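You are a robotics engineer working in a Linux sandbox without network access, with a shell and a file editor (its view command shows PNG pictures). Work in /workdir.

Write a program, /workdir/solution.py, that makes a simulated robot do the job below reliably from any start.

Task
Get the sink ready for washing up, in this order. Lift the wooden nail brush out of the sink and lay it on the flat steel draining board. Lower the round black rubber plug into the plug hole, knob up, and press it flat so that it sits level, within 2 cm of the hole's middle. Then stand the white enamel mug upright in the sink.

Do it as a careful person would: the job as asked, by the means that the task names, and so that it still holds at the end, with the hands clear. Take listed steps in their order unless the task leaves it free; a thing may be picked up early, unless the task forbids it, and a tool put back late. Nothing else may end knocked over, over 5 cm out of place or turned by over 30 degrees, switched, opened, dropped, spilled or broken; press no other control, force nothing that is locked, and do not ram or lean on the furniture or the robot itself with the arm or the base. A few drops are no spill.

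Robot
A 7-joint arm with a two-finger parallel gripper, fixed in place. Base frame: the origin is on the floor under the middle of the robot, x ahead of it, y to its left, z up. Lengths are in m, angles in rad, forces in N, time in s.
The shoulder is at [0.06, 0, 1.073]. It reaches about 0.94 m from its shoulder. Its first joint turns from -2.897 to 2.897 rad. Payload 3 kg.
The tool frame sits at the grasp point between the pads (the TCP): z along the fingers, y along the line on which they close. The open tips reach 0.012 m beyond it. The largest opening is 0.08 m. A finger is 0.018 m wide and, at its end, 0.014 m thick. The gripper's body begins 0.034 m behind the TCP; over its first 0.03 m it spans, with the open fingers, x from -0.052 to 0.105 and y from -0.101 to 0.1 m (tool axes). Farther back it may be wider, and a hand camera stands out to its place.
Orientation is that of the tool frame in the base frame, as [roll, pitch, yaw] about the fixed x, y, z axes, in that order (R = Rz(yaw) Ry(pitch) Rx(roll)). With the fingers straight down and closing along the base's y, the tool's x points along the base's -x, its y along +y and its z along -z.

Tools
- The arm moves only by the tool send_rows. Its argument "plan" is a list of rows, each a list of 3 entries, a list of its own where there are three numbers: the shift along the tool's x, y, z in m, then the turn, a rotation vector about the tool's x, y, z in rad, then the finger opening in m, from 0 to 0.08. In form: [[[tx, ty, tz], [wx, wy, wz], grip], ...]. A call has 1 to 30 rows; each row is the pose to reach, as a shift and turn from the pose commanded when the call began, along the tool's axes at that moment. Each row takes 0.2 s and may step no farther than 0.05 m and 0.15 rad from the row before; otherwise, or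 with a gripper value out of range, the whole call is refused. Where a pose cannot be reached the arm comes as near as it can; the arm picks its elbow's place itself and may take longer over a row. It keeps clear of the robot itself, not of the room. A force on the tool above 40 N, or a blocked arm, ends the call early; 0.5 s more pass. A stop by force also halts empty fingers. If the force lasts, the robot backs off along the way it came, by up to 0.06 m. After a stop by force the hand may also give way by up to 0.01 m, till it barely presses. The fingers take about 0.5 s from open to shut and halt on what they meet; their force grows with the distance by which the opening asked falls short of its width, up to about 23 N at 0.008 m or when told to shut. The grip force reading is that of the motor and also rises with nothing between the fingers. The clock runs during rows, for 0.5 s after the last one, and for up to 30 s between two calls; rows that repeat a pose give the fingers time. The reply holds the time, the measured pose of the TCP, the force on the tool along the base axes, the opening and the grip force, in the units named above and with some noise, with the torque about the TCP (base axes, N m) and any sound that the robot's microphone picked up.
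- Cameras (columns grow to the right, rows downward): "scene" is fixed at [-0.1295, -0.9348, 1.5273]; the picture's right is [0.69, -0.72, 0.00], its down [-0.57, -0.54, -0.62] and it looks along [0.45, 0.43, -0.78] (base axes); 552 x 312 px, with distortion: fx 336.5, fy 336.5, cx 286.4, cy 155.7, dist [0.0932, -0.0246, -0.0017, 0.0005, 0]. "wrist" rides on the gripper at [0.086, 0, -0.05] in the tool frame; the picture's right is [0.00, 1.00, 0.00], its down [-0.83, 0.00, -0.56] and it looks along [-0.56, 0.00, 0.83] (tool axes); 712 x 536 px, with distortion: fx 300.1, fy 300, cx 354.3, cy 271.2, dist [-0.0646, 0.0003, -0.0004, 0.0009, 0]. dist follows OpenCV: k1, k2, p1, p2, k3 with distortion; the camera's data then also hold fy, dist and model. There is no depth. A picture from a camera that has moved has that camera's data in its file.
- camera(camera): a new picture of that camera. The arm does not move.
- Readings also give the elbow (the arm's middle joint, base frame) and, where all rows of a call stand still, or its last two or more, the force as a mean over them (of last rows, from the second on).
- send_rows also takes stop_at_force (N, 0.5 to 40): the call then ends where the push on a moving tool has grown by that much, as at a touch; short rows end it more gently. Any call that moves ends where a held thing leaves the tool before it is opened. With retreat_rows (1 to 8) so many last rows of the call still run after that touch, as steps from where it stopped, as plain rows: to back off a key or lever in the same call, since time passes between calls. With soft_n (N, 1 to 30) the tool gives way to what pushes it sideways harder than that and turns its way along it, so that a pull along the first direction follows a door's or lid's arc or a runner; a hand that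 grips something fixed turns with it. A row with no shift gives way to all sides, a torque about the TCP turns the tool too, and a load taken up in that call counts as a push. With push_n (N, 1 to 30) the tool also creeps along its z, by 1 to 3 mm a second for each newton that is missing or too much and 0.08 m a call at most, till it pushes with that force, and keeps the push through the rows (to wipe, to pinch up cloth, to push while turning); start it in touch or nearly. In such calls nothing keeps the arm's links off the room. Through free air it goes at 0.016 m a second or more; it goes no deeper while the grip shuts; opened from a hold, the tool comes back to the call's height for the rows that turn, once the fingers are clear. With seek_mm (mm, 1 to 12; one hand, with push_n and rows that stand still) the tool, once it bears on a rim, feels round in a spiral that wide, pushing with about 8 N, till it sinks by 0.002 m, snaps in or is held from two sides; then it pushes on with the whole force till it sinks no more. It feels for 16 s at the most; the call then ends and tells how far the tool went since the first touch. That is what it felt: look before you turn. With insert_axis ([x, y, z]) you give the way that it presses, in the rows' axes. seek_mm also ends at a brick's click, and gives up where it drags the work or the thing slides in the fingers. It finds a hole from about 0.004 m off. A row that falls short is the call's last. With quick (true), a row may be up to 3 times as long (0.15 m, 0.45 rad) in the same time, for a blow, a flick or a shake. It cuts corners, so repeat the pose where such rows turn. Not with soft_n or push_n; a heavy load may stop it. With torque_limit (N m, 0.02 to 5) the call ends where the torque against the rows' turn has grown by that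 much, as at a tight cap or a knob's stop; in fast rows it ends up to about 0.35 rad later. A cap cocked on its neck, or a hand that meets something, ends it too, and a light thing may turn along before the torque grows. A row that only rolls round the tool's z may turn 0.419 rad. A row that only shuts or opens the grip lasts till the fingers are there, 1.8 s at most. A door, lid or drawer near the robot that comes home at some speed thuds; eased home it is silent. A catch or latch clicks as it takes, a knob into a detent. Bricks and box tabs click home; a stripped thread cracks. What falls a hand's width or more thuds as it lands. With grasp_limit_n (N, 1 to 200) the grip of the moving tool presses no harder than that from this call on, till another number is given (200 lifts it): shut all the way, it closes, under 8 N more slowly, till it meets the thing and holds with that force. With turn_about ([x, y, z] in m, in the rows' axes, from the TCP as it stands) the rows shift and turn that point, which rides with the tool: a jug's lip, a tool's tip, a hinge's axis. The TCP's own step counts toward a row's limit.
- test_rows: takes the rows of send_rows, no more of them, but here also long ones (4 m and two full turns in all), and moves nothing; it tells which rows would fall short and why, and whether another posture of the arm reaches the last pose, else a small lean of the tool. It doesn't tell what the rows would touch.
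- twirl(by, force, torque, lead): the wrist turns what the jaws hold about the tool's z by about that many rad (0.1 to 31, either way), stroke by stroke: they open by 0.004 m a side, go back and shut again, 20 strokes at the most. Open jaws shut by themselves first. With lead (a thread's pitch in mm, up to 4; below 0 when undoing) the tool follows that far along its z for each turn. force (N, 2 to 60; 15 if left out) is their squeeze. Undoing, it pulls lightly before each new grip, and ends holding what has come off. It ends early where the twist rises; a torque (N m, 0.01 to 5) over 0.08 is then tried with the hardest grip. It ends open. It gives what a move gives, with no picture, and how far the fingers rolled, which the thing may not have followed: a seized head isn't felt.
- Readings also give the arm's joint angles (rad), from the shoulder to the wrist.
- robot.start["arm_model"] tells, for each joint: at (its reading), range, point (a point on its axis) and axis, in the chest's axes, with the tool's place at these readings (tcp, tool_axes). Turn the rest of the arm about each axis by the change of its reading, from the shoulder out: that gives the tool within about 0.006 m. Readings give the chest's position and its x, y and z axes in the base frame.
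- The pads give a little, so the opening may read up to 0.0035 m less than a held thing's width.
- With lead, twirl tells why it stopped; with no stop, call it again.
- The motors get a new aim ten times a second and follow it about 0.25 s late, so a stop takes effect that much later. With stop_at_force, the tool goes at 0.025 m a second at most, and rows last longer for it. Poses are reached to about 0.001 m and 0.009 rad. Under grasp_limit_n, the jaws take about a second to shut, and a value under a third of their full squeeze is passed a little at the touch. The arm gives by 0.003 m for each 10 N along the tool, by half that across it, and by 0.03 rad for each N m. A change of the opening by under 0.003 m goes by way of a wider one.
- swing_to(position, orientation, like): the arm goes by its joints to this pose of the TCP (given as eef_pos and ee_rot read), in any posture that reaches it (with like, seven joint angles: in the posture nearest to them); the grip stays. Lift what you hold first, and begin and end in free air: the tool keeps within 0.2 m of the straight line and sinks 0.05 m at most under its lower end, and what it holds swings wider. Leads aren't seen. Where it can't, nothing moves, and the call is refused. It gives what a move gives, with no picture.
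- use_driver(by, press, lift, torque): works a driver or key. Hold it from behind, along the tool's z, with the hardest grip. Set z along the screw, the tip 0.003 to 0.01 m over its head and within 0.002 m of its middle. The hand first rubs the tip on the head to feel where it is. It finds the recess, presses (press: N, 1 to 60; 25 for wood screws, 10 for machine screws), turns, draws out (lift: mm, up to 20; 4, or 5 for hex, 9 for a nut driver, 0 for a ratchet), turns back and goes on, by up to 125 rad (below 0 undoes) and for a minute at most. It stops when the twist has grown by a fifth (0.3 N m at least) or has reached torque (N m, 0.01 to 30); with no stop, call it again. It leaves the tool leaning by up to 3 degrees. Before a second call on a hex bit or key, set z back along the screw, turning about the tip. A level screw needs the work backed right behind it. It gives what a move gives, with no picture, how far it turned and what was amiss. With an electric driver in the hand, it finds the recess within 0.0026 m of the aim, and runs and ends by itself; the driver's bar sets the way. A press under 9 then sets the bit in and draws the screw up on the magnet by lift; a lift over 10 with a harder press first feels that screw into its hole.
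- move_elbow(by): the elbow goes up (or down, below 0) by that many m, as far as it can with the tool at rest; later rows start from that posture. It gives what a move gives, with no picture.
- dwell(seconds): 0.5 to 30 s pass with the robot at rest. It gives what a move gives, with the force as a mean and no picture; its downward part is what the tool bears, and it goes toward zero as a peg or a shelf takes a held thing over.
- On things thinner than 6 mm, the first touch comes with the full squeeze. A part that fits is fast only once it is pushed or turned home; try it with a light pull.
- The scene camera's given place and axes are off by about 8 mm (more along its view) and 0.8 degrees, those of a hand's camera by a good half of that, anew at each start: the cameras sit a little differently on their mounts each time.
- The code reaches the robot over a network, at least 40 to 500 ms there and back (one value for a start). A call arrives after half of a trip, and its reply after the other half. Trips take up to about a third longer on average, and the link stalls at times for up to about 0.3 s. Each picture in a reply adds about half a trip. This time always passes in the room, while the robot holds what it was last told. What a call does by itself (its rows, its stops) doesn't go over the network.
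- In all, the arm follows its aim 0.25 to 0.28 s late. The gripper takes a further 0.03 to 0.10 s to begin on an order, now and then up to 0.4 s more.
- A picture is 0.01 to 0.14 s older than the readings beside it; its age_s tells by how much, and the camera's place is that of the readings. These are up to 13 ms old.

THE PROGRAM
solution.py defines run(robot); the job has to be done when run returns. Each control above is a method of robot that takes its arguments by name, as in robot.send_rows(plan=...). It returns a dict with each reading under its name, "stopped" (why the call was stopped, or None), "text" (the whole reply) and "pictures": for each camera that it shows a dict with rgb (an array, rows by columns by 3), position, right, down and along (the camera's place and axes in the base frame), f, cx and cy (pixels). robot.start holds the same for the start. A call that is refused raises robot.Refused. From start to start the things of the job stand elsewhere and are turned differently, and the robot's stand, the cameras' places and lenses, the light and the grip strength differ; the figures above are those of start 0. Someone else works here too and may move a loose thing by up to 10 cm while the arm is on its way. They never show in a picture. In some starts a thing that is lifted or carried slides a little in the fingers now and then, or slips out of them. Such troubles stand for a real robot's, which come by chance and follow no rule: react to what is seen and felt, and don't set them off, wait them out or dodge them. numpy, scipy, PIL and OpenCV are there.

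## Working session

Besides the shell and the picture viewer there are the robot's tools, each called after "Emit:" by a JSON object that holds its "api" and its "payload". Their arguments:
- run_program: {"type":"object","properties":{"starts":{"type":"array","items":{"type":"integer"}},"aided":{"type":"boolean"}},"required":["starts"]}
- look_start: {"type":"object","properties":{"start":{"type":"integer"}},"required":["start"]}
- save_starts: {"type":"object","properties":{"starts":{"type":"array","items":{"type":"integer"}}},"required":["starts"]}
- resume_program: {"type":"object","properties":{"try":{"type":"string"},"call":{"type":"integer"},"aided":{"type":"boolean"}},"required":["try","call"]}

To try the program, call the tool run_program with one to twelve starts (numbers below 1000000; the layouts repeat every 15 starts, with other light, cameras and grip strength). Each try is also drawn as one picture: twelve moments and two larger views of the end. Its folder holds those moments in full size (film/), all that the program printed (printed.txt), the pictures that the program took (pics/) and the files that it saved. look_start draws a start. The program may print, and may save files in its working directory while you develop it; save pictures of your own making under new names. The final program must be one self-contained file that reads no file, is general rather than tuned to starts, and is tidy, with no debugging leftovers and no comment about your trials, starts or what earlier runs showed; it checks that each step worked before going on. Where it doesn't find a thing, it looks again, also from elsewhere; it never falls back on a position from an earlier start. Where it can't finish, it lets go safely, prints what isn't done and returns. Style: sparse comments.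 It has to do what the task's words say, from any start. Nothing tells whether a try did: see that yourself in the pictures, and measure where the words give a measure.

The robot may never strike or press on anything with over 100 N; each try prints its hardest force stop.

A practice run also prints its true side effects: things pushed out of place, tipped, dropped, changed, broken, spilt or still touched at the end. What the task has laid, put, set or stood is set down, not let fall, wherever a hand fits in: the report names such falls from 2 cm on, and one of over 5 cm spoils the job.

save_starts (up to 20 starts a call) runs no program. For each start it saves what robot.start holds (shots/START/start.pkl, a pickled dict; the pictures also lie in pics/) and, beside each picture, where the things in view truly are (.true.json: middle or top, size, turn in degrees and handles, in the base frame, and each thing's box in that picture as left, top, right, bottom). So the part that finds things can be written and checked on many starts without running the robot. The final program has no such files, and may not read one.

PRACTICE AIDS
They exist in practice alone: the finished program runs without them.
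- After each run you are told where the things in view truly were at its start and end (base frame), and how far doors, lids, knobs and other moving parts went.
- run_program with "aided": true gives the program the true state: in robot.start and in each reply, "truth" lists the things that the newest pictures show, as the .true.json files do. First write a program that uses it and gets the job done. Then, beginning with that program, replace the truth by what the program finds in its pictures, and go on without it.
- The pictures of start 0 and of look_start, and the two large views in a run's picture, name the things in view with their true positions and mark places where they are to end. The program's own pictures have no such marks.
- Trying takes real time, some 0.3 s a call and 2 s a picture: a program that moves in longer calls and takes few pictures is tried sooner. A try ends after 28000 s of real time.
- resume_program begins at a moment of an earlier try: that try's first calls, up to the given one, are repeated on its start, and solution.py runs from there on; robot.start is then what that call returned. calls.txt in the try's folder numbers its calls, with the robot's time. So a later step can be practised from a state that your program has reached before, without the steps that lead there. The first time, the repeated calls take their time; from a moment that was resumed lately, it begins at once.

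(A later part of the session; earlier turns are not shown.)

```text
truly, parts that move: tap spout turns from 0 (shut) to 40 (open) degrees: 0 at the start, 0 to 0 on the way, 0 at the end; tap lever turns from 0 (shut) to 80 (open) degrees: -0 at the start, -0 to -0 on the way, -0 at the end; sink drawer slides from 0 (shut) to 330 (open) mm: 0 at the start, 0 to 0 on the way, 0 at the end; hand gel pump slides from 0 (shut) to 12 (open) mm: -0 at the start, -0 to -0 on the way, -0 at the end; foam soap pump slides from 0 (shut) to 14 (open) mm: -0 at the start, -0 to -0 on the way, -0 at the end; stickered sink door turns from 0 (shut) to 88 (open) degrees: 0 at the start, 0 to 0 on the way, 0 at the end; centre sink door turns from 0 (shut) to 100 (open) degrees: 0 at the start, 0 to 0 on the way, 0 at the end
[ 0.4359 -0.0295  0.9133] None F [-0.7, 1.4, -1.2] M [0.03, 0.01, 0.02] op 0.0047 41.4 ['mean force: [-0.1, -0.29, -0.87]']
   snap mug held [('rush', [0.59, -0.172, 0.811], -135.0, 0), ('plug', [-0.001, -0.012, 0.646], -28.0, 0), (' mug', [0.47, -0.015, 0.89], 61.0, 1)]
125.5 [ 0.1   -0.06   0.912] [ 0.1003 -0.0608  0.9103] None F [-0.2, -0.5, -2.6] M [0.05, 0.03, -0.05] op 0.0047 40.7 ['mean force: [-0.12, 0.43, -1.27]']
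   snap mug held [('rush', [0.59, -0.172, 0.811], -135.0, 0), ('plug', [-0.001, -0.012, 0.646], -28.0, 0), (' mug', [0.134, -0.047, 0.887], 61.0, 1)]
128.9 [ 0.09  -0.06   0.725] [ 0.0885 -0.0595  0.7282] None F [-0.6, -0.1, -1.0] M [0.0, 0.06, -0.02] op 0.0047 40.9 ['mean force: [0.3, -0.05, -1.93]']
   snap mug held [('rush', [0.59, -0.172, 0.811], -135.0, 0), ('plug', [-0.001, -0.012, 0.646], -28.0, 0), (' mug', [0.123, -0.045, 0.704], 61.0, 1)]
132.9 [ 0.0885 -0.0595  0.68  ] [ 0.0886 -0.0595  0.704 ] stopped in row 13: the force on the tool changed by as much as was asked; the commanded pose now lies on the row's line, as far along as the tool got F [-0.4, -0.9, -1.4] M [0.05, 0.03, 0.03] op 0.0047 40.8 ["stopped in row 13: the force on the tool changed by as much as was asked; the commanded pose now lies on the row's line, as far along as the tool got"]
134.5 [ 0.0886 -0.0595  0.704 ] [ 0.0891 -0.0602  0.7044] None F [-0.4, -0.2, -0.1] M [0.03, -0.02, -0.01] op 0.0295 0.0 ['mean force: [-0.03, -0.01, 0.04]']
   snap mug set [('rush', [0.59, -0.172, 0.811], -135.0, 0), ('plug', [-0.001, -0.012, 0.646], -28.0, 0), (' mug', [0.122, -0.045, 0.68], 61.0, 0)]
136.8 [ 0.0891 -0.0602  0.7644] [ 0.0876 -0.0589  0.7628] None F [1.0, -0.2, 0.0] M [-0.02, 0.0, -0.01] op 0.0295 0.0 ['mean force: [0.22, -0.51, 0.05]']
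138.6 [ 0.0876 -0.0589  0.7628] [ 0.0876 -0.0588  0.7627] None F [0.8, 0.1, 0.6] M [-0.01, -0.01, -0.01] op 0.0798 0.1 ['mean force: [0.08, 0.05, -0.05]']
   snap mug set [('rush', [0.59, -0.172, 0.811], -135.0, 0), ('plug', [-0.001, -0.012, 0.646], -28.0, 0), (' mug', [0.122, -0.045, 0.68], 61.0, 0)]
141.9 [ 0.1  -0.12  0.95] [ 0.1012 -0.122   0.9493] None F [-0.8, 0.2, -0.3] M [-0.01, 0.01, -0.01] op 0.0798 0.2 ['mean force: [-0.09, 0.06, 0.07]']
   snap end [('rush', [0.59, -0.172, 0.811], -135.0, 0), ('plug', [-0.001, -0.012, 0.646], -28.0, 0), (' mug', [0.122, -0.045, 0.68], 61.0, 0)]
   snap end [('rush', [0.59, -0.172, 0.811], -135.0, 0), ('plug', [-0.001, -0.012, 0.646], -28.0, 0), (' mug', [0.122, -0.045, 0.68], 61.0, 0)]

start 7: the program ran to its end; ended at 117 s after 82 calls; force stops 0; side effects: none; picture: runs/005_start7/film.png
truly, at the start (base frame, m): nail brush middle [0.682, 0.196, 0.657], turned -90.0 degrees; draining board top [0.625, -0.305, 0.794], turned -90.0 degrees; sink plug middle [0.545, -0.245, 0.808], turned -90.0 degrees; plug hole top [0.67, 0.196, 0.632], turned -90.0 degrees; enamel mug middle [0.676, -0.286, 0.834], turned 1.0 degrees; sink top [0.682, 0.196, 0.64], turned -90.0 degrees
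truly, at the end (base frame, m): nail brush middle [0.511, -0.392, 0.811], turned 180.0 degrees; draining board top [0.625, -0.305, 0.794], turned -90.0 degrees; sink plug middle [0.671, 0.196, 0.646], turned -73.0 degrees; plug hole top [0.67, 0.196, 0.632], turned -90.0 degrees; enamel mug middle [0.634, 0.058, 0.68], turned -25.0 degrees; sink top [0.682, 0.196, 0.64], turned -90.0 degrees; tap spout middle [0.802, 0.1, 0.961], turned to 0.0 degrees (shut 0.0, open 40.0); tap lever middle [0.878, -0.011, 0.928], turned to -0.0 degrees (shut 0.0, open 80.0); sponge tray middle [0.9, -0.118, 0.825], turned -89.0 degrees; yellow sponge middle [0.895, -0.152, 0.817]
truly, parts that move: tap spout turns from 0 (shut) to 40 (open) degrees: 0 at the start, 0 to 0 on the way, 0 at the end; tap lever turns from 0 (shut) to 80 (open) degrees: -0 at the start, -0 to -0 on the way, -0 at the end; sink drawer slides from 0 (shut) to 330 (open) mm: 0 at the start, 0 to 0 on the way, 0 at the end; hand gel pump slides from 0 (shut) to 12 (open) mm: -0 at the start, -0 to -0 on the way, -0 at the end; foam soap pump slides from 0 (shut) to 14 (open) mm: -0 at the start, -0 to -0 on the way, -0 at the end; centre sink door turns from 0 (shut) to 100 (open) degrees: 0 at the start, 0 to 0 on the way, 0 at the end; stickered sink door turns from 0 (shut) to 88 (open) degrees: 0 at the start, 0 to 0 on the way, 0 at the end
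5] [ 0.5229 -0.0069  0.9128] None F [0.3, -0.8, -1.5] M [-0.08, -0.04, 0.02] op 0.0031 24.8 ['mean force: [0.0, 0.11, -1.24]']
   snap mug held [('rush', [0.588, -0.171, 0.811], 180.0, 0), ('plug', [-0.0, -0.011, 0.646], -73.0, 0), (' mug', [0.491, 0.006, 0.889], -25.0, 0)]
103.4 [ 0.18  -0.06   0.912] [ 0.1775 -0.0563  0.9115] None F [-0.8, -0.5, -0.8] M [-0.04, 0.0, 0.02] op 0.0031 24.8 ['mean force: [-0.4, 0.19, -1.56]']
   snap mug held [('rush', [0.588, -0.171, 0.811], 180.0, 0), ('plug', [-0.0, -0.011, 0.646], -73.0, 0), (' mug', [0.145, -0.043, 0.888], -25.0, 0)]
106.1 [ 0.17  -0.06   0.725] [ 0.1697 -0.0616  0.7258] None F [-0.2, 0.1, -1.6] M [-0.04, 0.01, 0.0] op 0.0031 24.6 ['mean force: [0.28, -0.18, -1.61]']
   snap mug held [('rush', [0.588, -0.171, 0.811], 180.0, 0), ('plug', [-0.0, -0.011, 0.646], -73.0, 0), (' mug', [0.138, -0.048, 0.702], -25.0, 0)]
109.2 [ 0.1697 -0.0616  0.68  ] [ 0.1707 -0.0613  0.7041] stopped in row 12: the force on the tool changed by as much as was asked; the commanded pose now lies on the row's line, as far along as the tool got F [-0.4, -0.4, -1.0] M [-0.04, 0.01, 0.01] op 0.0031 25.1 ["stopped in row 12: the force on the tool changed by as much as was asked; the commanded pose now lies on the row's line, as far along as the tool got"]
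110.6 [ 0.1707 -0.0613  0.7041] [ 0.1707 -0.0612  0.7039] None F [0.4, -0.3, -0.1] M [-0.03, 0.01, -0.02] op 0.0301 0.1 ['mean force: [-0.21, -0.13, 0.06]']
   snap mug set [('rush', [0.588, -0.171, 0.811], 180.0, 0), ('plug', [-0.0, -0.011, 0.646], -73.0, 0), (' mug', [0.138, -0.048, 0.68], -25.0, 0)]
112.2 [ 0.1707 -0.0612  0.7639] [ 0.1702 -0.0614  0.7625] None F [-0.1, 0.4, -0.1] M [-0.02, 0.04, 0.02] op 0.0301 0.0 ['mean force: [-0.06, 0.12, 0.11]']
113.8 [ 0.1702 -0.0614  0.7625] [ 0.1702 -0.0614  0.7625] None F [0.0, -0.2, -1.9] M [-0.02, -0.01, -0.01] op 0.0798 0.0 ['mean force: [-0.02, 0.04, 0.07]']
   snap mug set [('rush', [0.588, -0.171, 0.811], 180.0, 0), ('plug', [-0.0, -0.011, 0.646], -73.0, 0), (' mug', [0.138, -0.048, 0.68], -25.0, 0)]
116.7 [ 0.1  -0.12  0.95] [ 0.0992 -0.1211  0.9532] None F [-0.2, 0.7, -0.4] M [-0.03, -0.01, -0.01] op 0.0798 0.2 ['mean force: [-0.32, 0.17, -0.09]']
   snap end [('rush', [0.588, -0.171, 0.811], 180.0, 0), ('plug', [-0.0, -0.011, 0.646], -73.0, 0), (' mug', [0.138, -0.048, 0.68], -25.0, 0)]
   snap end [('rush', [0.588, -0.171, 0.811], 180.0, 0), ('plug', [-0.0, -0.011, 0.646], -73.0, 0), (' mug', [0.138, -0.048, 0.68], -25.0, 0)]

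start 8: the program ran to its end; ended at 117 s after 82 calls; force stops 2, the hardest at 44 N; side effects: none; picture: runs/005_start8/film.png
truly, at the start (base frame, m): nail brush middle [0.682, 0.196, 0.657], turned -90.0 degrees; draining board top [0.625, -0.305, 0.794], turned -90.0 degrees; sink plug middle [0.545, -0.245, 0.808], turned -90.0 degrees; plug hole top [0.67, 0.196, 0.632], turned -90.0 degrees; enamel mug middle [0.495, -0.398, 0.834], turned 114.0 degrees; sink top [0.682, 0.196, 0.64], turned -90.0 degrees; sink drawer middle [0.57, -0.321, 0.68], slid to 0.0 (shut 0.0, open 0.33)
truly, at the end (base frame, m): nail brush middle [0.731, -0.314, 0.811], turned -180.0 degrees; draining board top [0.625, -0.305, 0.794], turned -90.0 degrees; sink plug middle [0.67, 0.196, 0.646], turned -162.0 degrees; plug hole top [0.67, 0.196, 0.632], turned -90.0 degrees; enamel mug middle [0.493, -0.456, 0.837], turned 105.0 degrees; sink top [0.682, 0.196, 0.64], turned -90.0 degrees; tap spout middle [0.802, 0.1, 0.961], turned to 0.0 degrees (shut 0.0, open 40.0); tap lever middle [0.878, -0.011, 0.928], turned to -0.0 degrees (shut 0.0, open 80.0); sponge tray middle [0.901, -0.118, 0.825], turned -88.0 degrees; yellow sponge middle [0.895, -0.152, 0.817]
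truly, parts that move: sink drawer slides from 0 (shut) to 330 (open) mm: 0 at the start, 0 to 0 on the way, 0 at the end; tap spout turns from 0 (shut) to 40 (open) degrees: 0 at the start, 0 to 0 on the way, 0 at the end; tap lever turns from 0 (shut) to 80 (open) degrees: -0 at the start, -0 to -0 on the way, -0 at the end; hand gel pump slides from 0 (shut) to 12 (open) mm: -0 at the start, -0 to -0 on the way, -0 at the end; foam soap pump slides from 0 (shut) to 14 (open) mm: -0 at the start, -0 to -0 on the way, -0 at the end
), ('plug', [-0.0, -0.012, 0.646], -162.0, 0), (' mug', [0.652, -0.189, 0.837], 105.0, 10)]
107.6 [ 0.17  -0.06   0.725] [ 0.3532 -0.1087  0.8072] stopped in row 15: the force on the tool passed its limit at 40 N (the readings are from after the stop); the commanded pose is now the measured one F [-0.5, 0.1, 0.1] M [0.02, -0.01, 0.0] op 0.0 0.1 ['stops so far: 2, the hardest at 44 N', 'stopped in row 15: the force on the tool passed its limit at 40 N (the readings are from after the stop); the commanded pose is now the measured one']
   snap mug held [('rush', [0.51, 0.049, 0.811], -180.0, 0), ('plug', [-0.0, -0.012, 0.646], -162.0, 0), (' mug', [0.652, -0.189, 0.837], 105.0, 10)]
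108.8 [ 0.3532 -0.1087  0.68  ] [ 0.3537 -0.1086  0.8071] stopped in row 2: the force on the tool changed by as much as was asked; the commanded pose now lies on the row's line, as far along as the tool got F [-0.5, 0.1, 1.3] M [0.01, 0.03, 0.0] op 0.0 0.1 ['stops so far: 2, the hardest at 44 N', "stopped in row 2: the force on the tool changed by as much as was asked; the commanded pose now lies on the row's line, as far along as the tool got"]
110.1 [ 0.3537 -0.1086  0.8071] [ 0.354  -0.1086  0.8077] None F [-1.2, -1.5, 2.3] M [0.03, 0.03, 0.01] op 0.0299 0.0 ['mean force: [-0.33, -1.48, 1.23]', 'stops so far: 2, the hardest at 44 N']
   snap mug set [('rush', [0.51, 0.049, 0.811], -180.0, 0), ('plug', [-0.0, -0.012, 0.646], -162.0, 0), (' mug', [0.652, -0.189, 0.837], 105.0, 10)]
111.8 [ 0.354  -0.1086  0.8677] [ 0.354  -0.1078  0.8677] None F [0.0, 0.3, -0.4] M [0.02, 0.0, -0.01] op 0.0299 0.0 ['mean force: [-0.02, -0.34, 0.14]', 'stops so far: 2, the hardest at 44 N']
113.4 [ 0.354  -0.1078  0.8677] [ 0.3541 -0.1078  0.8677] None F [-0.3, 0.3, -0.1] M [-0.01, 0.03, 0.04] op 0.0799 0.1 ['mean force: [0.02, -0.09, -0.04]', 'stops so far: 2, the hardest at 44 N']
   snap mug set [('rush', [0.51, 0.049, 0.811], -180.0, 0), ('plug', [-0.0, -0.012, 0.646], -162.0, 0), (' mug', [0.652, -0.189, 0.837], 105.0, 10)]
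116.6 [ 0.1  -0.12  0.95] [ 0.0991 -0.1198  0.9503] None F [0.4, 0.0, 0.4] M [0.0, -0.01, -0.04] op 0.0799 0.0 ['mean force: [-0.03, 0.28, 0.04]', 'stops so far: 2, the hardest at 44 N']
   snap end [('rush', [0.51, 0.049, 0.811], -180.0, 0), ('plug', [-0.0, -0.012, 0.646], -162.0, 0), (' mug', [0.652, -0.189, 0.837], 105.0, 10)]
   snap end [('rush', [0.51, 0.049, 0.811], -180.0, 0), ('plug', [-0.0, -0.012, 0.646], -162.0, 0), (' mug', [0.652, -0.189, 0.837], 105.0, 10)]

start 9: the program ran to its end; ended at 136 s after 82 calls; force stops 2, the hardest at 56 N; side effects: none; picture: runs/005_start9/film.png
truly, at the start (base frame, m): nail brush middle [0.379, 0.656, 0.657], turned -45.0 degrees; draining board top [0.693, 0.262, 0.794], turned -45.0 degrees; sink plug middle [0.594, 0.247, 0.808], turned -45.0 degrees; plug hole top [0.371, 0.648, 0.632], turned -45.0 degrees; enamel mug middle [0.713, 0.437, 0.834], turned 144.0 degrees; sink top [0.379, 0.656, 0.64], turned -45.0 degrees
truly, at the end (base frame, m): nail brush middle [0.775, 0.218, 0.811], turned -135.0 degrees; draining board top [0.693, 0.262, 0.794], turned -45.0 degrees; sink plug middle [0.371, 0.648, 0.646], turned -45.0 degrees; plug hole top [0.371, 0.648, 0.632], turned -45.0 degrees; enamel mug middle [0.474, 0.468, 0.68], turned 139.0 degrees; sink top [0.379, 0.656, 0.64], turned -45.0 degrees; tap spout middle [0.532, 0.673, 0.961], turned to 0.0 degrees (shut 0.0, open 40.0); tap lever middle [0.664, 0.649, 0.928], turned to -0.0 degrees (shut 0.0, open 80.0); sponge tray middle [0.756, 0.589, 0.825], turned -43.0 degrees; yellow sponge middle [0.775, 0.561, 0.817]
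truly, parts that move: tap spout turns from 0 (shut) to 40 (open) degrees: 0 at the start, 0 to 0 on the way, 0 at the end; tap lever turns from 0 (shut) to 80 (open) degrees: -0 at the start, -0 to -0 on the way, -0 at the end; sink drawer slides from 0 (shut) to 330 (open) mm: 0 at the start, 0 to 0 on the way, 0 at the end; hand gel pump slides from 0 (shut) to 12 (open) mm: -0 at the start, -0 to -0 on the way, -0 at the end; foam soap pump slides from 0 (shut) to 14 (open) mm: -0 at the start, -0 to -0 on the way, -0 at the end
-135.0, 0), ('plug', [0.0, -0.011, 0.646], -45.0, 0), (' mug', [0.162, -0.062, 0.838], 151.0, 38)]
124.7 [ 0.17  -0.06   0.725] [ 0.1735 -0.054   0.7576] stopped in row 9: the force on the tool passed its limit at 56 N (the readings are from after the stop); the commanded pose is now the measured one F [-0.8, -3.9, 3.4] M [-0.09, 0.03, 0.03] op 0.0023 40.4 ['stops so far: 2, the hardest at 56 N', 'stopped in row 9: the force on the tool passed its limit at 56 N (the readings are from after the stop); the commanded pose is now the measured one']
   snap mug held [('rush', [0.59, -0.03, 0.811], -135.0, 0), ('plug', [0.0, -0.011, 0.646], -45.0, 0), (' mug', [0.152, -0.06, 0.685], 152.0, 37)]
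126.4 [ 0.1735 -0.054   0.68  ] [ 0.1727 -0.0544  0.7576] stopped in row 2: the force on the tool changed by as much as was asked; the commanded pose now lies on the row's line, as far along as the tool got F [0.3, 0.1, 0.2] M [-0.04, -0.02, -0.02] op 0.0023 40.6 ['stops so far: 2, the hardest at 56 N', "stopped in row 2: the force on the tool changed by as much as was asked; the commanded pose now lies on the row's line, as far along as the tool got"]
128.1 [ 0.1727 -0.0544  0.7576] [ 0.1728 -0.0543  0.7576] None F [-0.1, -0.1, 0.0] M [-0.04, -0.02, 0.0] op 0.0305 0.1 ['mean force: [0.11, -0.01, 0.07]', 'stops so far: 2, the hardest at 56 N']
   snap mug set [('rush', [0.59, -0.03, 0.811], -135.0, 0), ('plug', [0.0, -0.011, 0.646], -45.0, 0), (' mug', [0.158, -0.067, 0.684], 146.0, 30)]
130.3 [ 0.1728 -0.0543  0.8176] [ 0.1727 -0.0539  0.8184] None F [-0.7, -0.2, -0.9] M [0.02, -0.01, -0.03] op 0.0305 0.1 ['mean force: [-0.07, -0.26, 0.29]', 'stops so far: 2, the hardest at 56 N']
132.1 [ 0.1727 -0.0539  0.8184] [ 0.1727 -0.0539  0.8182] None F [0.4, 0.6, 0.7] M [-0.01, -0.02, 0.0] op 0.0797 0.1 ['mean force: [-0.11, -0.01, 0.16]', 'stops so far: 2, the hardest at 56 N']
   snap mug set [('rush', [0.59, -0.03, 0.811], -135.0, 0), ('plug', [0.0, -0.011, 0.646], -45.0, 0), (' mug', [0.2, -0.066, 0.68], 139.0, 0)]
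135.2 [ 0.1  -0.12  0.95] [ 0.099  -0.1205  0.9492] None F [0.2, -0.1, 0.0] M [0.01, -0.02, -0.02] op 0.0797 0.0 ['mean force: [-0.34, -0.11, 0.16]', 'stops so far: 2, the hardest at 56 N']
   snap end [('rush', [0.59, -0.03, 0.811], -135.0, 0), ('plug', [0.0, -0.011, 0.646], -45.0, 0), (' mug', [0.2, -0.066, 0.68], 139.0, 0)]
   snap end [('rush', [0.59, -0.03, 0.811], -135.0, 0), ('plug', [0.0, -0.011, 0.646], -45.0, 0), (' mug', [0.2, -0.066, 0.68], 139.0, 0)]

start 10: the program ran to its end; ended at 153 s after 82 calls; force stops 0; side effects: none; picture: runs/005_start10/film.png
truly, at the start (base frame, m): nail brush middle [0.732, 0.146, 0.657], turned -90.0 degrees; draining board top [0.675, -0.355, 0.794], turned -90.0 degrees; sink plug middle [0.643, -0.263, 0.808], turned -90.0 degrees; plug hole top [0.72, 0.146, 0.632], turned -90.0 degrees; enamel mug middle [0.613, -0.466, 0.834], turned 103.0 degrees; sink top [0.732, 0.146, 0.64], turned -90.0 degrees; tap spout middle [0.852, 0.05, 0.961], turned to 0.0 degrees (shut 0.0, open 40.0); tap lever middle [0.928, -0.061, 0.928], turned to -0.0 degrees (shut 0.0, open 80.0)
truly, at the end (base frame, m): nail brush middle [0.784, -0.343, 0.811], turned -180.0 degrees; draining board top [0.675, -0.355, 0.794], turned -90.0 degrees; sink plug middle [0.721, 0.146, 0.646], turned -92.0 degrees; plug hole top [0.72, 0.146, 0.632], turned -90.0 degrees; enamel mug middle [0.666, 0.028, 0.68], turned 106.0 degrees; sink top [0.732, 0.146, 0.64], turned -90.0 degrees; tap spout middle [0.851, 0.048, 0.961], turned to 1.5 degrees (shut 0.0, open 40.0); tap lever middle [0.928, -0.061, 0.928], turned to -0.0 degrees (shut 0.0, open 80.0); sponge tray middle [0.95, -0.168, 0.825], turned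 -89.0 degrees; yellow sponge middle [0.945, -0.202, 0.817]
truly, parts that move: tap spout turns from 0 (shut) to 40 (open) degrees: 0 at the start, 0 to 1.5 on the way, 1.5 at the end; tap lever turns from 0 (shut) to 80 (open) degrees: -0 at the start, -0 to -0 on the way, -0 at the end; sink drawer slides from 0 (shut) to 330 (open) mm: 0 at the start, 0 to 0 on the way, 0 at the end; hand gel pump slides from 0 (shut) to 12 (open) mm: -0 at the start, -0 to -0 on the way, -0 at the end; foam soap pump slides from 0 (shut) to 14 (open) mm: -0 at the start, -0 to -0 on the way, -0 at the end; centre sink door turns from 0 (shut) to 100 (open) degrees: 0 at the start, 0 to 0 on the way, 0 at the end; stickered sink door turns from 0 (shut) to 88 (open) degrees: 0 at the start, 0 to 0 on the way, 0 at the end
1']
   snap mug held [('rush', [0.489, 0.052, 0.811], -180.0, 0), ('plug', [-0.0, -0.011, 0.646], -92.0, 0), (' mug', [0.599, -0.122, 0.888], 108.0, 1)]
134.1 [ 0.18  -0.06   0.912] [ 0.1796 -0.0611  0.9139] None F [0.0, 0.5, -1.4] M [-0.08, -0.01, 0.0] op 0.0036 42.5 ['mean force: [-0.14, 0.33, -1.49]', 'stops so far: 1']
   snap mug held [('rush', [0.489, 0.052, 0.811], -180.0, 0), ('plug', [-0.0, -0.011, 0.646], -92.0, 0), (' mug', [0.127, -0.066, 0.891], 106.0, 3)]
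137.7 [ 0.17  -0.06   0.725] [ 0.171  -0.0602  0.7262] None F [-0.2, -0.4, -1.2] M [-0.09, 0.0, 0.0] op 0.0036 43.3 ['mean force: [-0.04, -0.05, -1.37]', 'stops so far: 1']
   snap mug held [('rush', [0.489, 0.052, 0.811], -180.0, 0), ('plug', [-0.0, -0.011, 0.646], -92.0, 0), (' mug', [0.118, -0.065, 0.703], 106.0, 3)]
141.8 [ 0.171  -0.0602  0.68  ] [ 0.1711 -0.059   0.7049] stopped in row 13: the force on the tool changed by as much as was asked; the commanded pose now lies on the row's line, as far along as the tool got F [0.0, -0.9, -0.4] M [-0.02, -0.01, -0.01] op 0.0036 43.0 ['stops so far: 1', "stopped in row 13: the force on the tool changed by as much as was asked; the commanded pose now lies on the row's line, as far along as the tool got"]
143.5 [ 0.1711 -0.059   0.7049] [ 0.1706 -0.0598  0.7051] None F [0.0, -0.3, 0.2] M [0.02, -0.02, -0.03] op 0.0295 0.0 ['mean force: [-0.02, 0.14, 0.29]', 'stops so far: 1']
   snap mug set [('rush', [0.489, 0.052, 0.811], -180.0, 0), ('plug', [-0.0, -0.011, 0.646], -92.0, 0), (' mug', [0.118, -0.066, 0.68], 106.0, 0)]
146.0 [ 0.1706 -0.0598  0.7651] [ 0.1709 -0.0601  0.765 ] None F [0.4, -0.3, 0.1] M [-0.01, -0.01, 0.0] op 0.0295 0.2 ['mean force: [-0.08, 0.03, 0.0]', 'stops so far: 1']
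147.9 [ 0.1709 -0.0601  0.765 ] [ 0.171  -0.0601  0.7649] None F [0.1, 0.1, -0.6] M [0.01, 0.01, 0.02] op 0.0796 0.0 ['mean force: [0.0, -0.04, 0.12]', 'stops so far: 1']
   snap mug set [('rush', [0.489, 0.052, 0.811], -180.0, 0), ('plug', [-0.0, -0.011, 0.646], -92.0, 0), (' mug', [0.118, -0.066, 0.68], 106.0, 0)]
151.7 [ 0.1  -0.12  0.95] [ 0.0983 -0.1204  0.9497] None F [-0.3, -0.1, -0.4] M [0.01, 0.0, -0.01] op 0.0796 0.0 ['mean force: [0.15, 0.23, 0.15]', 'stops so far: 1']
   snap end [('rush', [0.489, 0.052, 0.811], -180.0, 0), ('plug', [-0.0, -0.011, 0.646], -92.0, 0), (' mug', [0.118, -0.066, 0.68], 106.0, 0)]
   snap end [('rush', [0.489, 0.052, 0.811], -180.0, 0), ('plug', [-0.0, -0.011, 0.646], -92.0, 0), (' mug', [0.118, -0.066, 0.68], 106.0, 0)]

start 11: the program ran to its end; ended at 130 s after 82 calls; force stops 0; side effects: none; picture: runs/005_start11/film.png
truly, at the start (base frame, m): nail brush middle [0.55, -0.344, 0.657], turned -135.0 degrees; draining board top [0.156, -0.658, 0.794], turned -135.0 degrees; sink plug middle [0.112, -0.673, 0.808], turned 134.0 degrees; plug hole top [0.542, -0.335, 0.632], turned -135.0 degrees; enamel mug middle [0.255, -0.611, 0.834], turned 26.0 degrees; sink top [0.55, -0.344, 0.64], turned -135.0 degrees
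truly, at the end (base frame, m): nail brush middle [0.168, -0.797, 0.811], turned 135.0 degrees; draining board top [0.156, -0.658, 0.794], turned -135.0 degrees; sink plug middle [0.541, -0.335, 0.646], turned 71.0 degrees; plug hole top [0.542, -0.335, 0.632], turned -135.0 degrees; enamel mug middle [0.429, -0.39, 0.68], turned 23.0 degrees; sink top [0.55, -0.344, 0.64], turned -135.0 degrees; tap spout middle [0.567, -0.497, 0.961], turned to 0.0 degrees (shut 0.0, open 40.0); tap lever middle [0.543, -0.628, 0.928], turned to -0.0 degrees (shut 0.0, open 80.0); sponge tray middle [0.483, -0.72, 0.825], turned -133.0 degrees; yellow sponge middle [0.455, -0.74, 0.817]
truly, parts that move: tap spout turns from 0 (shut) to 40 (open) degrees: 0 at the start, 0 to 0 on the way, 0 at the end; tap lever turns from 0 (shut) to 80 (open) degrees: -0 at the start, -0 to -0 on the way, -0 at the end; sink drawer slides from 0 (shut) to 330 (open) mm: 0 at the start, 0 to 0 on the way, 0 at the end; hand gel pump slides from 0 (shut) to 12 (open) mm: -0 at the start, -0 to -0 on the way, -0 at the end; foam soap pump slides from 0 (shut) to 14 (open) mm: -0 at the start, -0 to -0 on the way, -0 at the end
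', [0.386, -0.017, 0.834], 23.0, 0)]
111.0 [ 0.4387 -0.0225  0.9111] [ 0.4374 -0.0208  0.912 ] None F [0.4, 0.1, -1.7] M [-0.03, 0.04, 0.01] op 0.0048 28.0 ['mean force: [-0.06, -0.1, -1.03]']
   snap mug held [('rush', [0.59, 0.05, 0.811], 135.0, 0), ('plug', [0.0, -0.013, 0.646], 71.0, 0), (' mug', [0.385, -0.016, 0.889], 23.0, 0)]
114.4 [ 0.18  -0.06   0.912] [ 0.1797 -0.0598  0.9118] None F [0.1, 0.3, -1.0] M [-0.05, 0.02, 0.0] op 0.0046 28.0 ['mean force: [0.07, 0.1, -1.3]']
   snap mug held [('rush', [0.59, 0.05, 0.811], 135.0, 0), ('plug', [0.0, -0.013, 0.646], 71.0, 0), (' mug', [0.127, -0.054, 0.889], 23.0, 1)]
117.3 [ 0.17  -0.06   0.725] [ 0.1712 -0.0602  0.7261] None F [-0.1, -0.8, -1.9] M [-0.07, 0.05, -0.01] op 0.0046 27.7 ['mean force: [0.12, -0.24, -1.59]']
   snap mug held [('rush', [0.59, 0.05, 0.811], 135.0, 0), ('plug', [0.0, -0.013, 0.646], 71.0, 0), (' mug', [0.12, -0.054, 0.703], 23.0, 1)]
120.9 [ 0.1712 -0.0602  0.68  ] [ 0.1703 -0.059   0.7032] stopped in row 14: the force on the tool changed by as much as was asked; the commanded pose now lies on the row's line, as far along as the tool got F [0.0, -0.2, -1.7] M [-0.02, 0.07, -0.01] op 0.0046 27.1 ["stopped in row 14: the force on the tool changed by as much as was asked; the commanded pose now lies on the row's line, as far along as the tool got"]
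122.4 [ 0.1703 -0.059   0.7032] [ 0.1703 -0.059   0.7028] None F [-0.6, 0.2, 0.1] M [0.0, 0.02, -0.02] op 0.0299 0.1 ['mean force: [0.18, 0.12, 0.1]']
   snap mug set [('rush', [0.59, 0.05, 0.811], 135.0, 0), ('plug', [0.0, -0.013, 0.646], 71.0, 0), (' mug', [0.118, -0.053, 0.68], 23.0, 0)]
124.3 [ 0.1703 -0.059   0.7628] [ 0.1708 -0.0607  0.7634] None F [-0.2, 0.2, -0.4] M [0.0, 0.0, 0.03] op 0.0299 0.1 ['mean force: [-0.2, -0.08, 0.35]']
126.0 [ 0.1708 -0.0607  0.7634] [ 0.1708 -0.0607  0.7634] None F [-0.2, 0.1, 0.3] M [0.0, -0.01, -0.01] op 0.08 0.1 ['mean force: [0.16, -0.05, 0.0]']
   snap mug set [('rush', [0.59, 0.05, 0.811], 135.0, 0), ('plug', [0.0, -0.013, 0.646], 71.0, 0), (' mug', [0.118, -0.053, 0.68], 23.0, 0)]
129.1 [ 0.1  -0.12  0.95] [ 0.1006 -0.1182  0.9491] None F [0.0, 0.2, -0.5] M [0.01, 0.04, 0.01] op 0.08 0.0 ['mean force: [-0.19, 0.4, 0.11]']
   snap end [('rush', [0.59, 0.05, 0.811], 135.0, 0), ('plug', [0.0, -0.013, 0.646], 71.0, 0), (' mug', [0.118, -0.053, 0.68], 23.0, 0)]
   snap end [('rush', [0.59, 0.05, 0.811], 135.0, 0), ('plug', [0.0, -0.013, 0.646], 71.0, 0), (' mug', [0.118, -0.053, 0.68], 23.0, 0)]

start 12: the program ran to its end; ended at 129 s after 82 calls; force stops 0; side effects: none; picture: runs/005_start12/film.png
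truly, at the start (base frame, m): nail brush middle [0.55, -0.414, 0.657], turned -135.0 degrees; draining board top [0.156, -0.728, 0.794], turned -135.0 degrees; sink plug middle [0.142, -0.629, 0.808], turned -135.0 degrees; plug hole top [0.542, -0.406, 0.632], turned -135.0 degrees; enamel mug middle [0.173, -0.764, 0.834], turned 87.0 degrees; sink top [0.55, -0.414, 0.64], turned -135.0 degrees; sink drawer middle [0.105, -0.701, 0.68], slid to 0.0 (shut 0.0, open 0.33)
truly, at the end (base frame, m): nail brush middle [0.012, -0.71, 0.811], turned 135.0 degrees; draining board top [0.156, -0.728, 0.794], turned -135.0 degrees; sink plug middle [0.542, -0.406, 0.646], turned -103.0 degrees; plug hole top [0.542, -0.406, 0.632], turned -135.0 degrees; enamel mug middle [0.411, -0.45, 0.68], turned 109.0 degrees; sink top [0.55, -0.414, 0.64], turned -135.0 degrees; tap spout middle [0.567, -0.567, 0.961], turned to 0.0 degrees (shut 0.0, open 40.0); tap lever middle [0.543, -0.699, 0.928], turned to -0.0 degrees (shut 0.0, open 80.0); sponge tray middle [0.483, -0.791, 0.825], turned -133.0 degrees; yellow sponge middle [0.455, -0.811, 0.817]
truly, parts that move: sink drawer slides from 0 (shut) to 330 (open) mm: 0 at the start, 0 to 0 on the way, 0 at the end; tap spout turns from 0 (shut) to 40 (open) degrees: 0 at the start, 0 to 0 on the way, 0 at the end; tap lever turns from 0 (shut) to 80 (open) degrees: -0 at the start, -0 to -0 on the way, -0 at the end; hand gel pump slides from 0 (shut) to 12 (open) mm: -0 at the start, -0 to -0 on the way, -0 at the end; foam soap pump slides from 0 (shut) to 14 (open) mm: -0 at the start, -0 to -0 on the way, -0 at the end
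[ 0.5544 -0.02    0.9115] [ 0.5549 -0.0202  0.9106] None F [0.0, -0.3, -0.5] M [-0.05, 0.08, 0.02] op 0.0031 38.0 ['mean force: [0.18, 0.29, -1.5]']
   snap mug held [('rush', [0.59, -0.171, 0.811], 135.0, 0), ('plug', [0.0, -0.011, 0.646], -103.0, 0), (' mug', [0.51, -0.033, 0.887], 109.0, 1)]
113.8 [ 0.18  -0.06   0.912] [ 0.181  -0.0578  0.9117] None F [-0.7, 0.2, -1.7] M [-0.07, 0.03, -0.01] op 0.0031 37.9 ['mean force: [0.25, 0.36, -1.29]']
   snap mug held [('rush', [0.59, -0.171, 0.811], 135.0, 0), ('plug', [0.0, -0.011, 0.646], -103.0, 0), (' mug', [0.136, -0.071, 0.888], 109.0, 1)]
116.9 [ 0.17  -0.06   0.725] [ 0.1685 -0.0619  0.7249] None F [0.4, 0.1, -1.1] M [-0.03, 0.05, 0.04] op 0.0031 38.4 ['mean force: [0.52, 0.08, -1.35]']
   snap mug held [('rush', [0.59, -0.171, 0.811], 135.0, 0), ('plug', [0.0, -0.011, 0.646], -103.0, 0), (' mug', [0.124, -0.076, 0.701], 109.0, 1)]
120.5 [ 0.1685 -0.0619  0.68  ] [ 0.1684 -0.0605  0.704 ] stopped in row 13: the force on the tool changed by as much as was asked; the commanded pose now lies on the row's line, as far along as the tool got F [0.2, 1.1, -0.2] M [0.03, 0.04, 0.02] op 0.0031 38.0 ["stopped in row 13: the force on the tool changed by as much as was asked; the commanded pose now lies on the row's line, as far along as the tool got"]
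122.0 [ 0.1684 -0.0605  0.704 ] [ 0.1684 -0.0605  0.704 ] None F [0.0, -0.1, -0.4] M [0.01, -0.02, -0.01] op 0.0301 0.0 ['mean force: [0.06, -0.1, 0.06]']
   snap mug set [('rush', [0.59, -0.171, 0.811], 135.0, 0), ('plug', [0.0, -0.011, 0.646], -103.0, 0), (' mug', [0.124, -0.073, 0.68], 109.0, 0)]
124.0 [ 0.1684 -0.0605  0.764 ] [ 0.1679 -0.0626  0.7638] None F [0.0, -0.5, -0.2] M [0.0, 0.0, 0.01] op 0.0301 0.1 ['mean force: [-0.17, 0.09, 0.11]']
125.5 [ 0.1679 -0.0626  0.7638] [ 0.1679 -0.0626  0.7638] None F [0.3, -0.2, -0.1] M [-0.01, -0.02, 0.02] op 0.0798 0.2 ['mean force: [-0.11, 0.32, 0.1]']
   snap mug set [('rush', [0.59, -0.171, 0.811], 135.0, 0), ('plug', [0.0, -0.011, 0.646], -103.0, 0), (' mug', [0.124, -0.073, 0.68], 109.0, 0)]
128.7 [ 0.1  -0.12  0.95] [ 0.0996 -0.1188  0.9495] None F [0.6, 0.2, -0.2] M [-0.04, 0.0, -0.01] op 0.0798 0.0 ['mean force: [0.0, -0.12, 0.16]']
   snap end [('rush', [0.59, -0.171, 0.811], 135.0, 0), ('plug', [0.0, -0.011, 0.646], -103.0, 0), (' mug', [0.124, -0.073, 0.68], 109.0, 0)]
   snap end [('rush', [0.59, -0.171, 0.811], 135.0, 0), ('plug', [0.0, -0.011, 0.646], -103.0, 0), (' mug', [0.124, -0.073, 0.68], 109.0, 0)]
```

```bash
cd /workdir; cat > dev/pr.sh <<'E'
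sed -e "s/stopped in row \([0-9]*\): the force on the tool changed by as much as was asked; the commanded pose now lies on the row's line, as far along as the tool got/TOUCH\1/g" -e "s/ (the readings are from after the stop); the commanded pose is now the measured one//g" -e "s/\['mean.*//" -e "s/\[\"TOUCH.*//" -e "s/\['stops.*//" $1/printed.txt
E
for s in 1 5 8 9 10; do echo == $s; sh dev/pr.sh runs/005_start$s | grep -v snap | grep -v -e None -e TOUCH | cut -c1-220; done; echo; sh dev/pr.sh runs/005_start2 | sed -n 36,58p | cut -c1-170
python3 - <<'E'
import pickle,glob,numpy as np
for s in range(1,13):
    L=pickle.load(open(f'/workdir/runs/005_start{s}/log.pkl','rb'))
    last={};out=[]
    for i,(t,r) in enumerate(L):
        for x in r['truth']:
            n=x['name']
            if n in('nail brush','sink plug','enamel mug'):
                c=np.array(x['centre']);key=n.split()[1]
                if n in last and np.linalg.norm(c-last[n][0])>0.004 and key not in t and not(key=='plug' and t=='hole'): out.append((i,t,key,(c-last[n][0]).round(3),x['yaw']-last[n][1]))
                last[n]=(c,x['yaw'])
    print(s,out)
E
```

```text
== 1
112.6 [0.4777 0.0247 0.857 ] [0.489  0.0255 0.8792] stopped in row 4: the force on the tool passed its limit at 41 N F [-0.4, -1.0, -0.9] M [0.03, 0.0, 0.01] op 0.0366 0.1 
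123.2 [ 0.17  -0.06   0.725] [ 0.1711 -0.0604  0.7616] stopped in row 8: the force on the tool passed its limit at 40 N F [0.2, 0.4, -1.1] M [-0.01, 0.0, 0.0] op 0.0029 36.1 
== 5
107.2 [ 0.508 -0.023  0.857] [ 0.5079 -0.0201  0.8815] stopped in row 4: the force on the tool passed its limit at 45 N F [0.5, 0.0, -1.6] M [0.02, 0.1, 0.0] op 0.0359 0.0 
== 8
camera over mug
100.2 [ 0.634 -0.187  0.857] [ 0.6437 -0.1849  0.884 ] stopped in row 4: the force on the tool passed its limit at 44 N F [-1.0, -0.5, 0.9] M [0.0, 0.01, 0.0] op 0.0378 0.1 
104.1 [ 0.18  -0.06   0.912] [ 0.6432 -0.1841  0.9374] stopped in row 1: the held thing left the tool; the commanded pose is now the measured one F [0.7, -0.1, -0.5] M [0.01, 0.02, 0.05] op 0.0 28.7 
107.6 [ 0.17  -0.06   0.725] [ 0.3532 -0.1087  0.8072] stopped in row 15: the force on the tool passed its limit at 40 N F [-0.5, 0.1, 0.1] M [0.02, -0.01, 0.0] op 0.0 0.1 
== 9
113.9 [0.431  0.0813 0.857 ] [0.4388 0.0837 0.8796] stopped in row 4: the force on the tool passed its limit at 41 N F [0.4, 0.0, -1.1] M [0.0, 0.07, -0.04] op 0.0392 0.0 
124.7 [ 0.17  -0.06   0.725] [ 0.1735 -0.054   0.7576] stopped in row 9: the force on the tool passed its limit at 56 N F [-0.8, -3.9, 3.4] M [-0.09, 0.03, 0.03] op 0.0023 40.4 
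== 10
24.3 [0.002 0.056 0.7  ] [-4.000e-04  5.400e-02  7.005e-01] stopped in row 6: the arm was blocked; the commanded pose is now the measured one F [0.0, -0.3, -0.1] M [-0.03, -0.02, 0.0] op 0.0799 0.0 

59.8 [ 0.3985 -0.1048  0.8163] [ 0.3985 -0.1049  0.8164] None F [0.0, -0.6, 0.7] M [0.02, 0.01, 0.01] op 0.0189 31.1 
   snap plug held [('rush', [0.388, 0.049, 0.811], -135.0, 0), ('plug', [0.399, -0.105, 0.808], 132.0, 0), (' mug', [0.618, 0.007, 0.834], 63.0, 0)]
61.4 [ 0.3985 -0.1049  0.8564] [ 0.3983 -0.1044  0.857 ] None F [0.3, 0.0, -1.1] M [-0.03, 0.01, 0.0] op 0.0189 31.1 
   snap plug held [('rush', [0.388, 0.049, 0.811], -135.0, 0), ('plug', [0.399, -0.105, 0.848], 132.0, 0), (' mug', [0.618, 0.007, 0.834], 63.0, 0)]
63.1 [ 0.3983 -0.1044  0.91  ] [ 0.3987 -0.1041  0.9098] None F [1.0, 0.2, -0.2] M [0.02, 0.0, -0.04] op 0.0188 31.1 
66.3 [ 0.2  -0.08  0.91] [ 0.1989 -0.0807  0.9091] None F [-0.5, -0.7, -0.2] M [0.02, -0.06, 0.01] op 0.0188 31.5 
69.2 [ 0.1  -0.06  0.72] [ 0.1008 -0.0606  0.7207] None F [0.5, 0.4, -0.6] M [-0.01, 0.01, -0.02] op 0.0184 30.8 
   snap hole [('rush', [0.388, 0.049, 0.811], -135.0, 0), ('plug', [0.1, -0.062, 0.71], -177.0, 11), (' mug', [0.618, 0.007, 0.834], 63.0, 0)]
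71.4 [ 0.   -0.03  0.71] [-0.0015 -0.0298  0.7089] None F [0.3, -0.7, -0.7] M [-0.01, 0.0, 0.04] op 0.0184 30.7 
   snap hole [('rush', [0.388, 0.049, 0.811], -135.0, 0), ('plug', [-0.003, -0.031, 0.698], -176.0, 11), (' mug', [0.618, 0.007, 0.834], 63.0, 0)]
73.0 [ 0.    -0.012  0.67 ] [ 0.0008 -0.0127  0.67  ] None F [-0.3, 0.3, -0.2] M [0.02, 0.01, -0.02] op 0.0184 31.1 
   snap hole [('rush', [0.388, 0.049, 0.811], -135.0, 0), ('plug', [0.0, -0.014, 0.659], -177.0, 10), (' mug', [0.618, 0.007, 0.834], 63.0, 0)]
75.4 [ 0.0008 -0.0127  0.63  ] [ 0.0012 -0.0112  0.661 ] TOUCH8 F [0.5, -0.4, 0.7] M [-0.06, -0.03, 0.0] op 0.0184 30.9 
   snap plug in [('rush', [0.388, 0.049, 0.811], -135.0, 0), ('plug', [0.0, -0.013, 0.65], -177.0, 10), (' mug', [0.618, 0.007, 0.834], 63.0, 0)]
78.0 [ 0.0012 -0.0112  0.661 ] [ 0.0009 -0.0111  0.6608] None F [-1.1, -2.3, 10.8] M [-0.32, -0.12, 0.0] op 0.0184 30.8 
80.0 [ 0.0009 -0.0111  0.6608] [ 0.0011 -0.0113  0.6607] None F [0.0, -0.6, 0.7] M [-0.02, -0.02, 0.01] op 0.0283 0.0 
81.2 [ 0.0011 -0.0113  0.6657] [ 0.0011 -0.0113  0.6608] None F [0.1, 0.4, -0.2] M [0.0, -0.01, 0.0] op 0.0283 0.1 
83.3 [ 0.0011 -0.0113  0.62  ] [ 0.0009 -0.0114  0.6589] TOUCH7 F [-0.5, -0.7, -0.5] M [0.03, -0.03, -0.02] op 0.0283 0.1 
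84.7 [ 0.0009 -0.0114  0.6989] [ 0.0016 -0.0117  0.6994] None F [-0.2, 0.1, 0.7] M [-0.01, 0.01, -0.02] op 0.0283 0.0 
86.3 [ 0.0016 -0.0117  0.6994] [ 0.0015 -0.0117  0.6994] None F [0.3, -0.5, -1.2] M [-0.01, -0.01, 0.01] op 0.0799 0.1 
   snap plug done [('rush', [0.388, 0.049, 0.811], -135.0, 0), ('plug', [0.0, -0.013, 0.649], -177.0, 7), (' mug', [0.618, 0.007, 0.834], 63.0, 0)]
88.1 [ 0.   -0.06  0.74] [-7.000e-04 -6.020e-02  7.399e-01] None F [1.2, -1.3, -0.1] M [0.01, 0.02, 0.01] op 0.0799 0.1 
   snap plug done [('rush', [0.388, 0.049, 0.811], -135.0, 0), ('plug', [0.0, -0.013, 0.649], -177.0, 7), (' mug', [0.618, 0.007, 0.834], 63.0, 0)]
1 []
2 []
3 []
4 []
5 []
6 []
7 []
8 []
9 []
10 []
11 []
12 []
```

```bash
cd /workdir; python3 - <<'E'
import pickle,glob,numpy as np
from scipy.spatial.transform import Rotation as Rot
for s in range(1,13):
    L=pickle.load(open(f'/workdir/runs/005_start{s}/log.pkl','rb'))
    last={};out=[];held={}
    for i,(t,r) in enumerate(L):
        for x in r['truth']:
            n=x['name']
            if n in('nail brush','sink plug','enamel mug'):
                c=np.array(x['centre']);key=n.split()[1]
                h=(key+' held'==t) or (key=='plug' and t=='hole')
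                if h:
                    R=Rot.from_euler('xyz',r['ee_rot']).as_matrix()
                    held.setdefault(key,[]).append((*(1000*R.T@(c-r['eef_pos'])).round().astype(int).tolist(),x['tilt']))
                elif key not in held and n in last and np.linalg.norm(c-last[n][0])>0.004: out.append((i,t,r['time_s'],key,(c-last[n][0]).round(3).tolist(),x['yaw']-last[n][1]))
                last[n]=(c,x['yaw'])
    print(s,out); print('     ',held['brush'],held['plug'],held['mug'])
E
sh dev/pr.sh runs/005_start10 | sed -n 7,18p | cut -c1-170;sh dev/pr.sh runs/005_start4 | sed -n 44,54p | cut -c1-170
```

```text
16.3 [ 0.   -0.06  0.76] [-0.001  -0.0602  0.7598] None F [0.0, -0.4, 0.2] M [-0.06, 0.03, 0.0] op 0.0799 0.1 
   snap brush [('rush', [0.0, 0.0, 0.657], -90.0, 0), ('plug', [0.409, -0.089, 0.808], -90.0, 0), (' mug', [0.612, -0.119, 0.834], 103.0, 0)]
21.6 [ 0.   -0.02  0.72] [ 2.000e-04 -1.980e-02  7.204e-01] None F [1.0, 0.3, -0.9] M [0.01, 0.0, -0.02] op 0.0799 0.0 
   snap brush [('rush', [0.002, 0.056, 0.657], -85.0, 0), ('plug', [0.409, -0.089, 0.808], -90.0, 0), (' mug', [0.612, -0.119, 0.834], 103.0, 0)]
24.3 [0.002 0.056 0.7  ] [-4.000e-04  5.400e-02  7.005e-01] stopped in row 6: the arm was blocked; the commanded pose is now the measured one F [0.0, -0.3, -0.1] M [-0.03
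   snap brush [('rush', [0.002, 0.056, 0.657], -85.0, 0), ('plug', [0.409, -0.089, 0.808], -90.0, 0), (' mug', [0.612, -0.119, 0.834], 103.0, 0)]
26.9 [0.002 0.056 0.665] [0.0035 0.0566 0.6652] None F [-0.3, -0.6, -0.4] M [0.02, -0.02, -0.03] op 0.0799 0.0 
28.9 [0.0035 0.0566 0.6652] [0.0035 0.0567 0.6652] None F [0.3, 0.2, -0.3] M [-0.01, 0.03, 0.03] op 0.0353 42.6 
   snap brush held [('rush', [0.002, 0.057, 0.657], -85.0, 0), ('plug', [0.409, -0.089, 0.808], -90.0, 0), (' mug', [0.612, -0.119, 0.834], 103.0, 0)]
31.2 [0.002 0.056 0.7  ] [0.0017 0.0548 0.7005] None F [-0.6, -0.1, -0.7] M [0.01, -0.01, -0.02] op 0.0353 43.0 
   snap brush held [('rush', [0.0, 0.055, 0.692], -84.0, 0), ('plug', [0.409, -0.089, 0.808], -90.0, 0), (' mug', [0.612, -0.119, 0.834], 103.0, 0)]
33.9 [ 0.   -0.04  0.72] [ 6.000e-04 -3.920e-02  7.195e-01] None F [0.3, 0.1, -1.0] M [0.01, -0.01, -0.03] op 0.0353 42.9 
69.6 [ 0.   -0.03  0.71] [-0.0032 -0.0289  0.7078] None F [0.7, -0.2, -0.9] M [-0.01, 0.02, -0.03] op 0.0194 23.0 
   snap hole [('rush', [0.39, 0.03, 0.811], -135.0, 0), ('plug', [-0.003, -0.027, 0.7], -45.0, 0), (' mug', [0.601, 0.093, 0.834], -136.0, 0)]
71.1 [ 0.    -0.012  0.67 ] [ 0.0013 -0.0127  0.67  ] None F [-0.6, -0.5, -0.2] M [0.02, -0.02, -0.02] op 0.0194 23.2 
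   snap hole [('rush', [0.39, 0.03, 0.811], -135.0, 0), ('plug', [0.001, -0.011, 0.662], -45.0, 0), (' mug', [0.601, 0.093, 0.834], -136.0, 0)]
73.5 [ 0.0013 -0.0127  0.63  ] [ 0.0018 -0.0115  0.6614] TOUCH8 F [0.7, 0.0, -0.2] M [0.01, -0.01, 0.0] op 0.0194 22.9 
   snap plug in [('rush', [0.39, 0.03, 0.811], -135.0, 0), ('plug', [0.002, -0.009, 0.654], -45.0, 0), (' mug', [0.601, 0.093, 0.834], -136.0, 0)]
76.0 [ 0.0018 -0.0115  0.6614] [ 0.0011 -0.012   0.6604] None F [-2.6, -5.8, 8.8] M [-0.05, -0.16, -0.05] op 0.0194 22.5 
77.9 [ 0.0011 -0.012   0.6604] [ 0.0011 -0.012   0.6604] None F [-0.9, -0.5, -0.8] M [-0.02, -0.03, 0.01] op 0.0281 0.1 
79.1 [ 0.0011 -0.012   0.6654] [ 0.0021 -0.0125  0.6604] None F [0.4, -0.6, -0.4] M [-0.01, 0.05, -0.01] op 0.0281 0.1 
80.7 [ 0.0021 -0.0125  0.62  ] [ 0.0017 -0.0119  0.6591] TOUCH5 F [-0.3, 0.5, -0.3] M [0.03, 0.0, 0.01] op 0.0281 0.0 
82.1 [ 0.0017 -0.0119  0.6991] [ 0.0025 -0.0111  0.7007] None F [-0.1, 0.4, -0.4] M [0.01, 0.0, 0.01] op 0.0281 0.0 Traceback (most recent call last):
  File "<stdin>", line 13, in <module>
KeyError: 'ee_rot'
```

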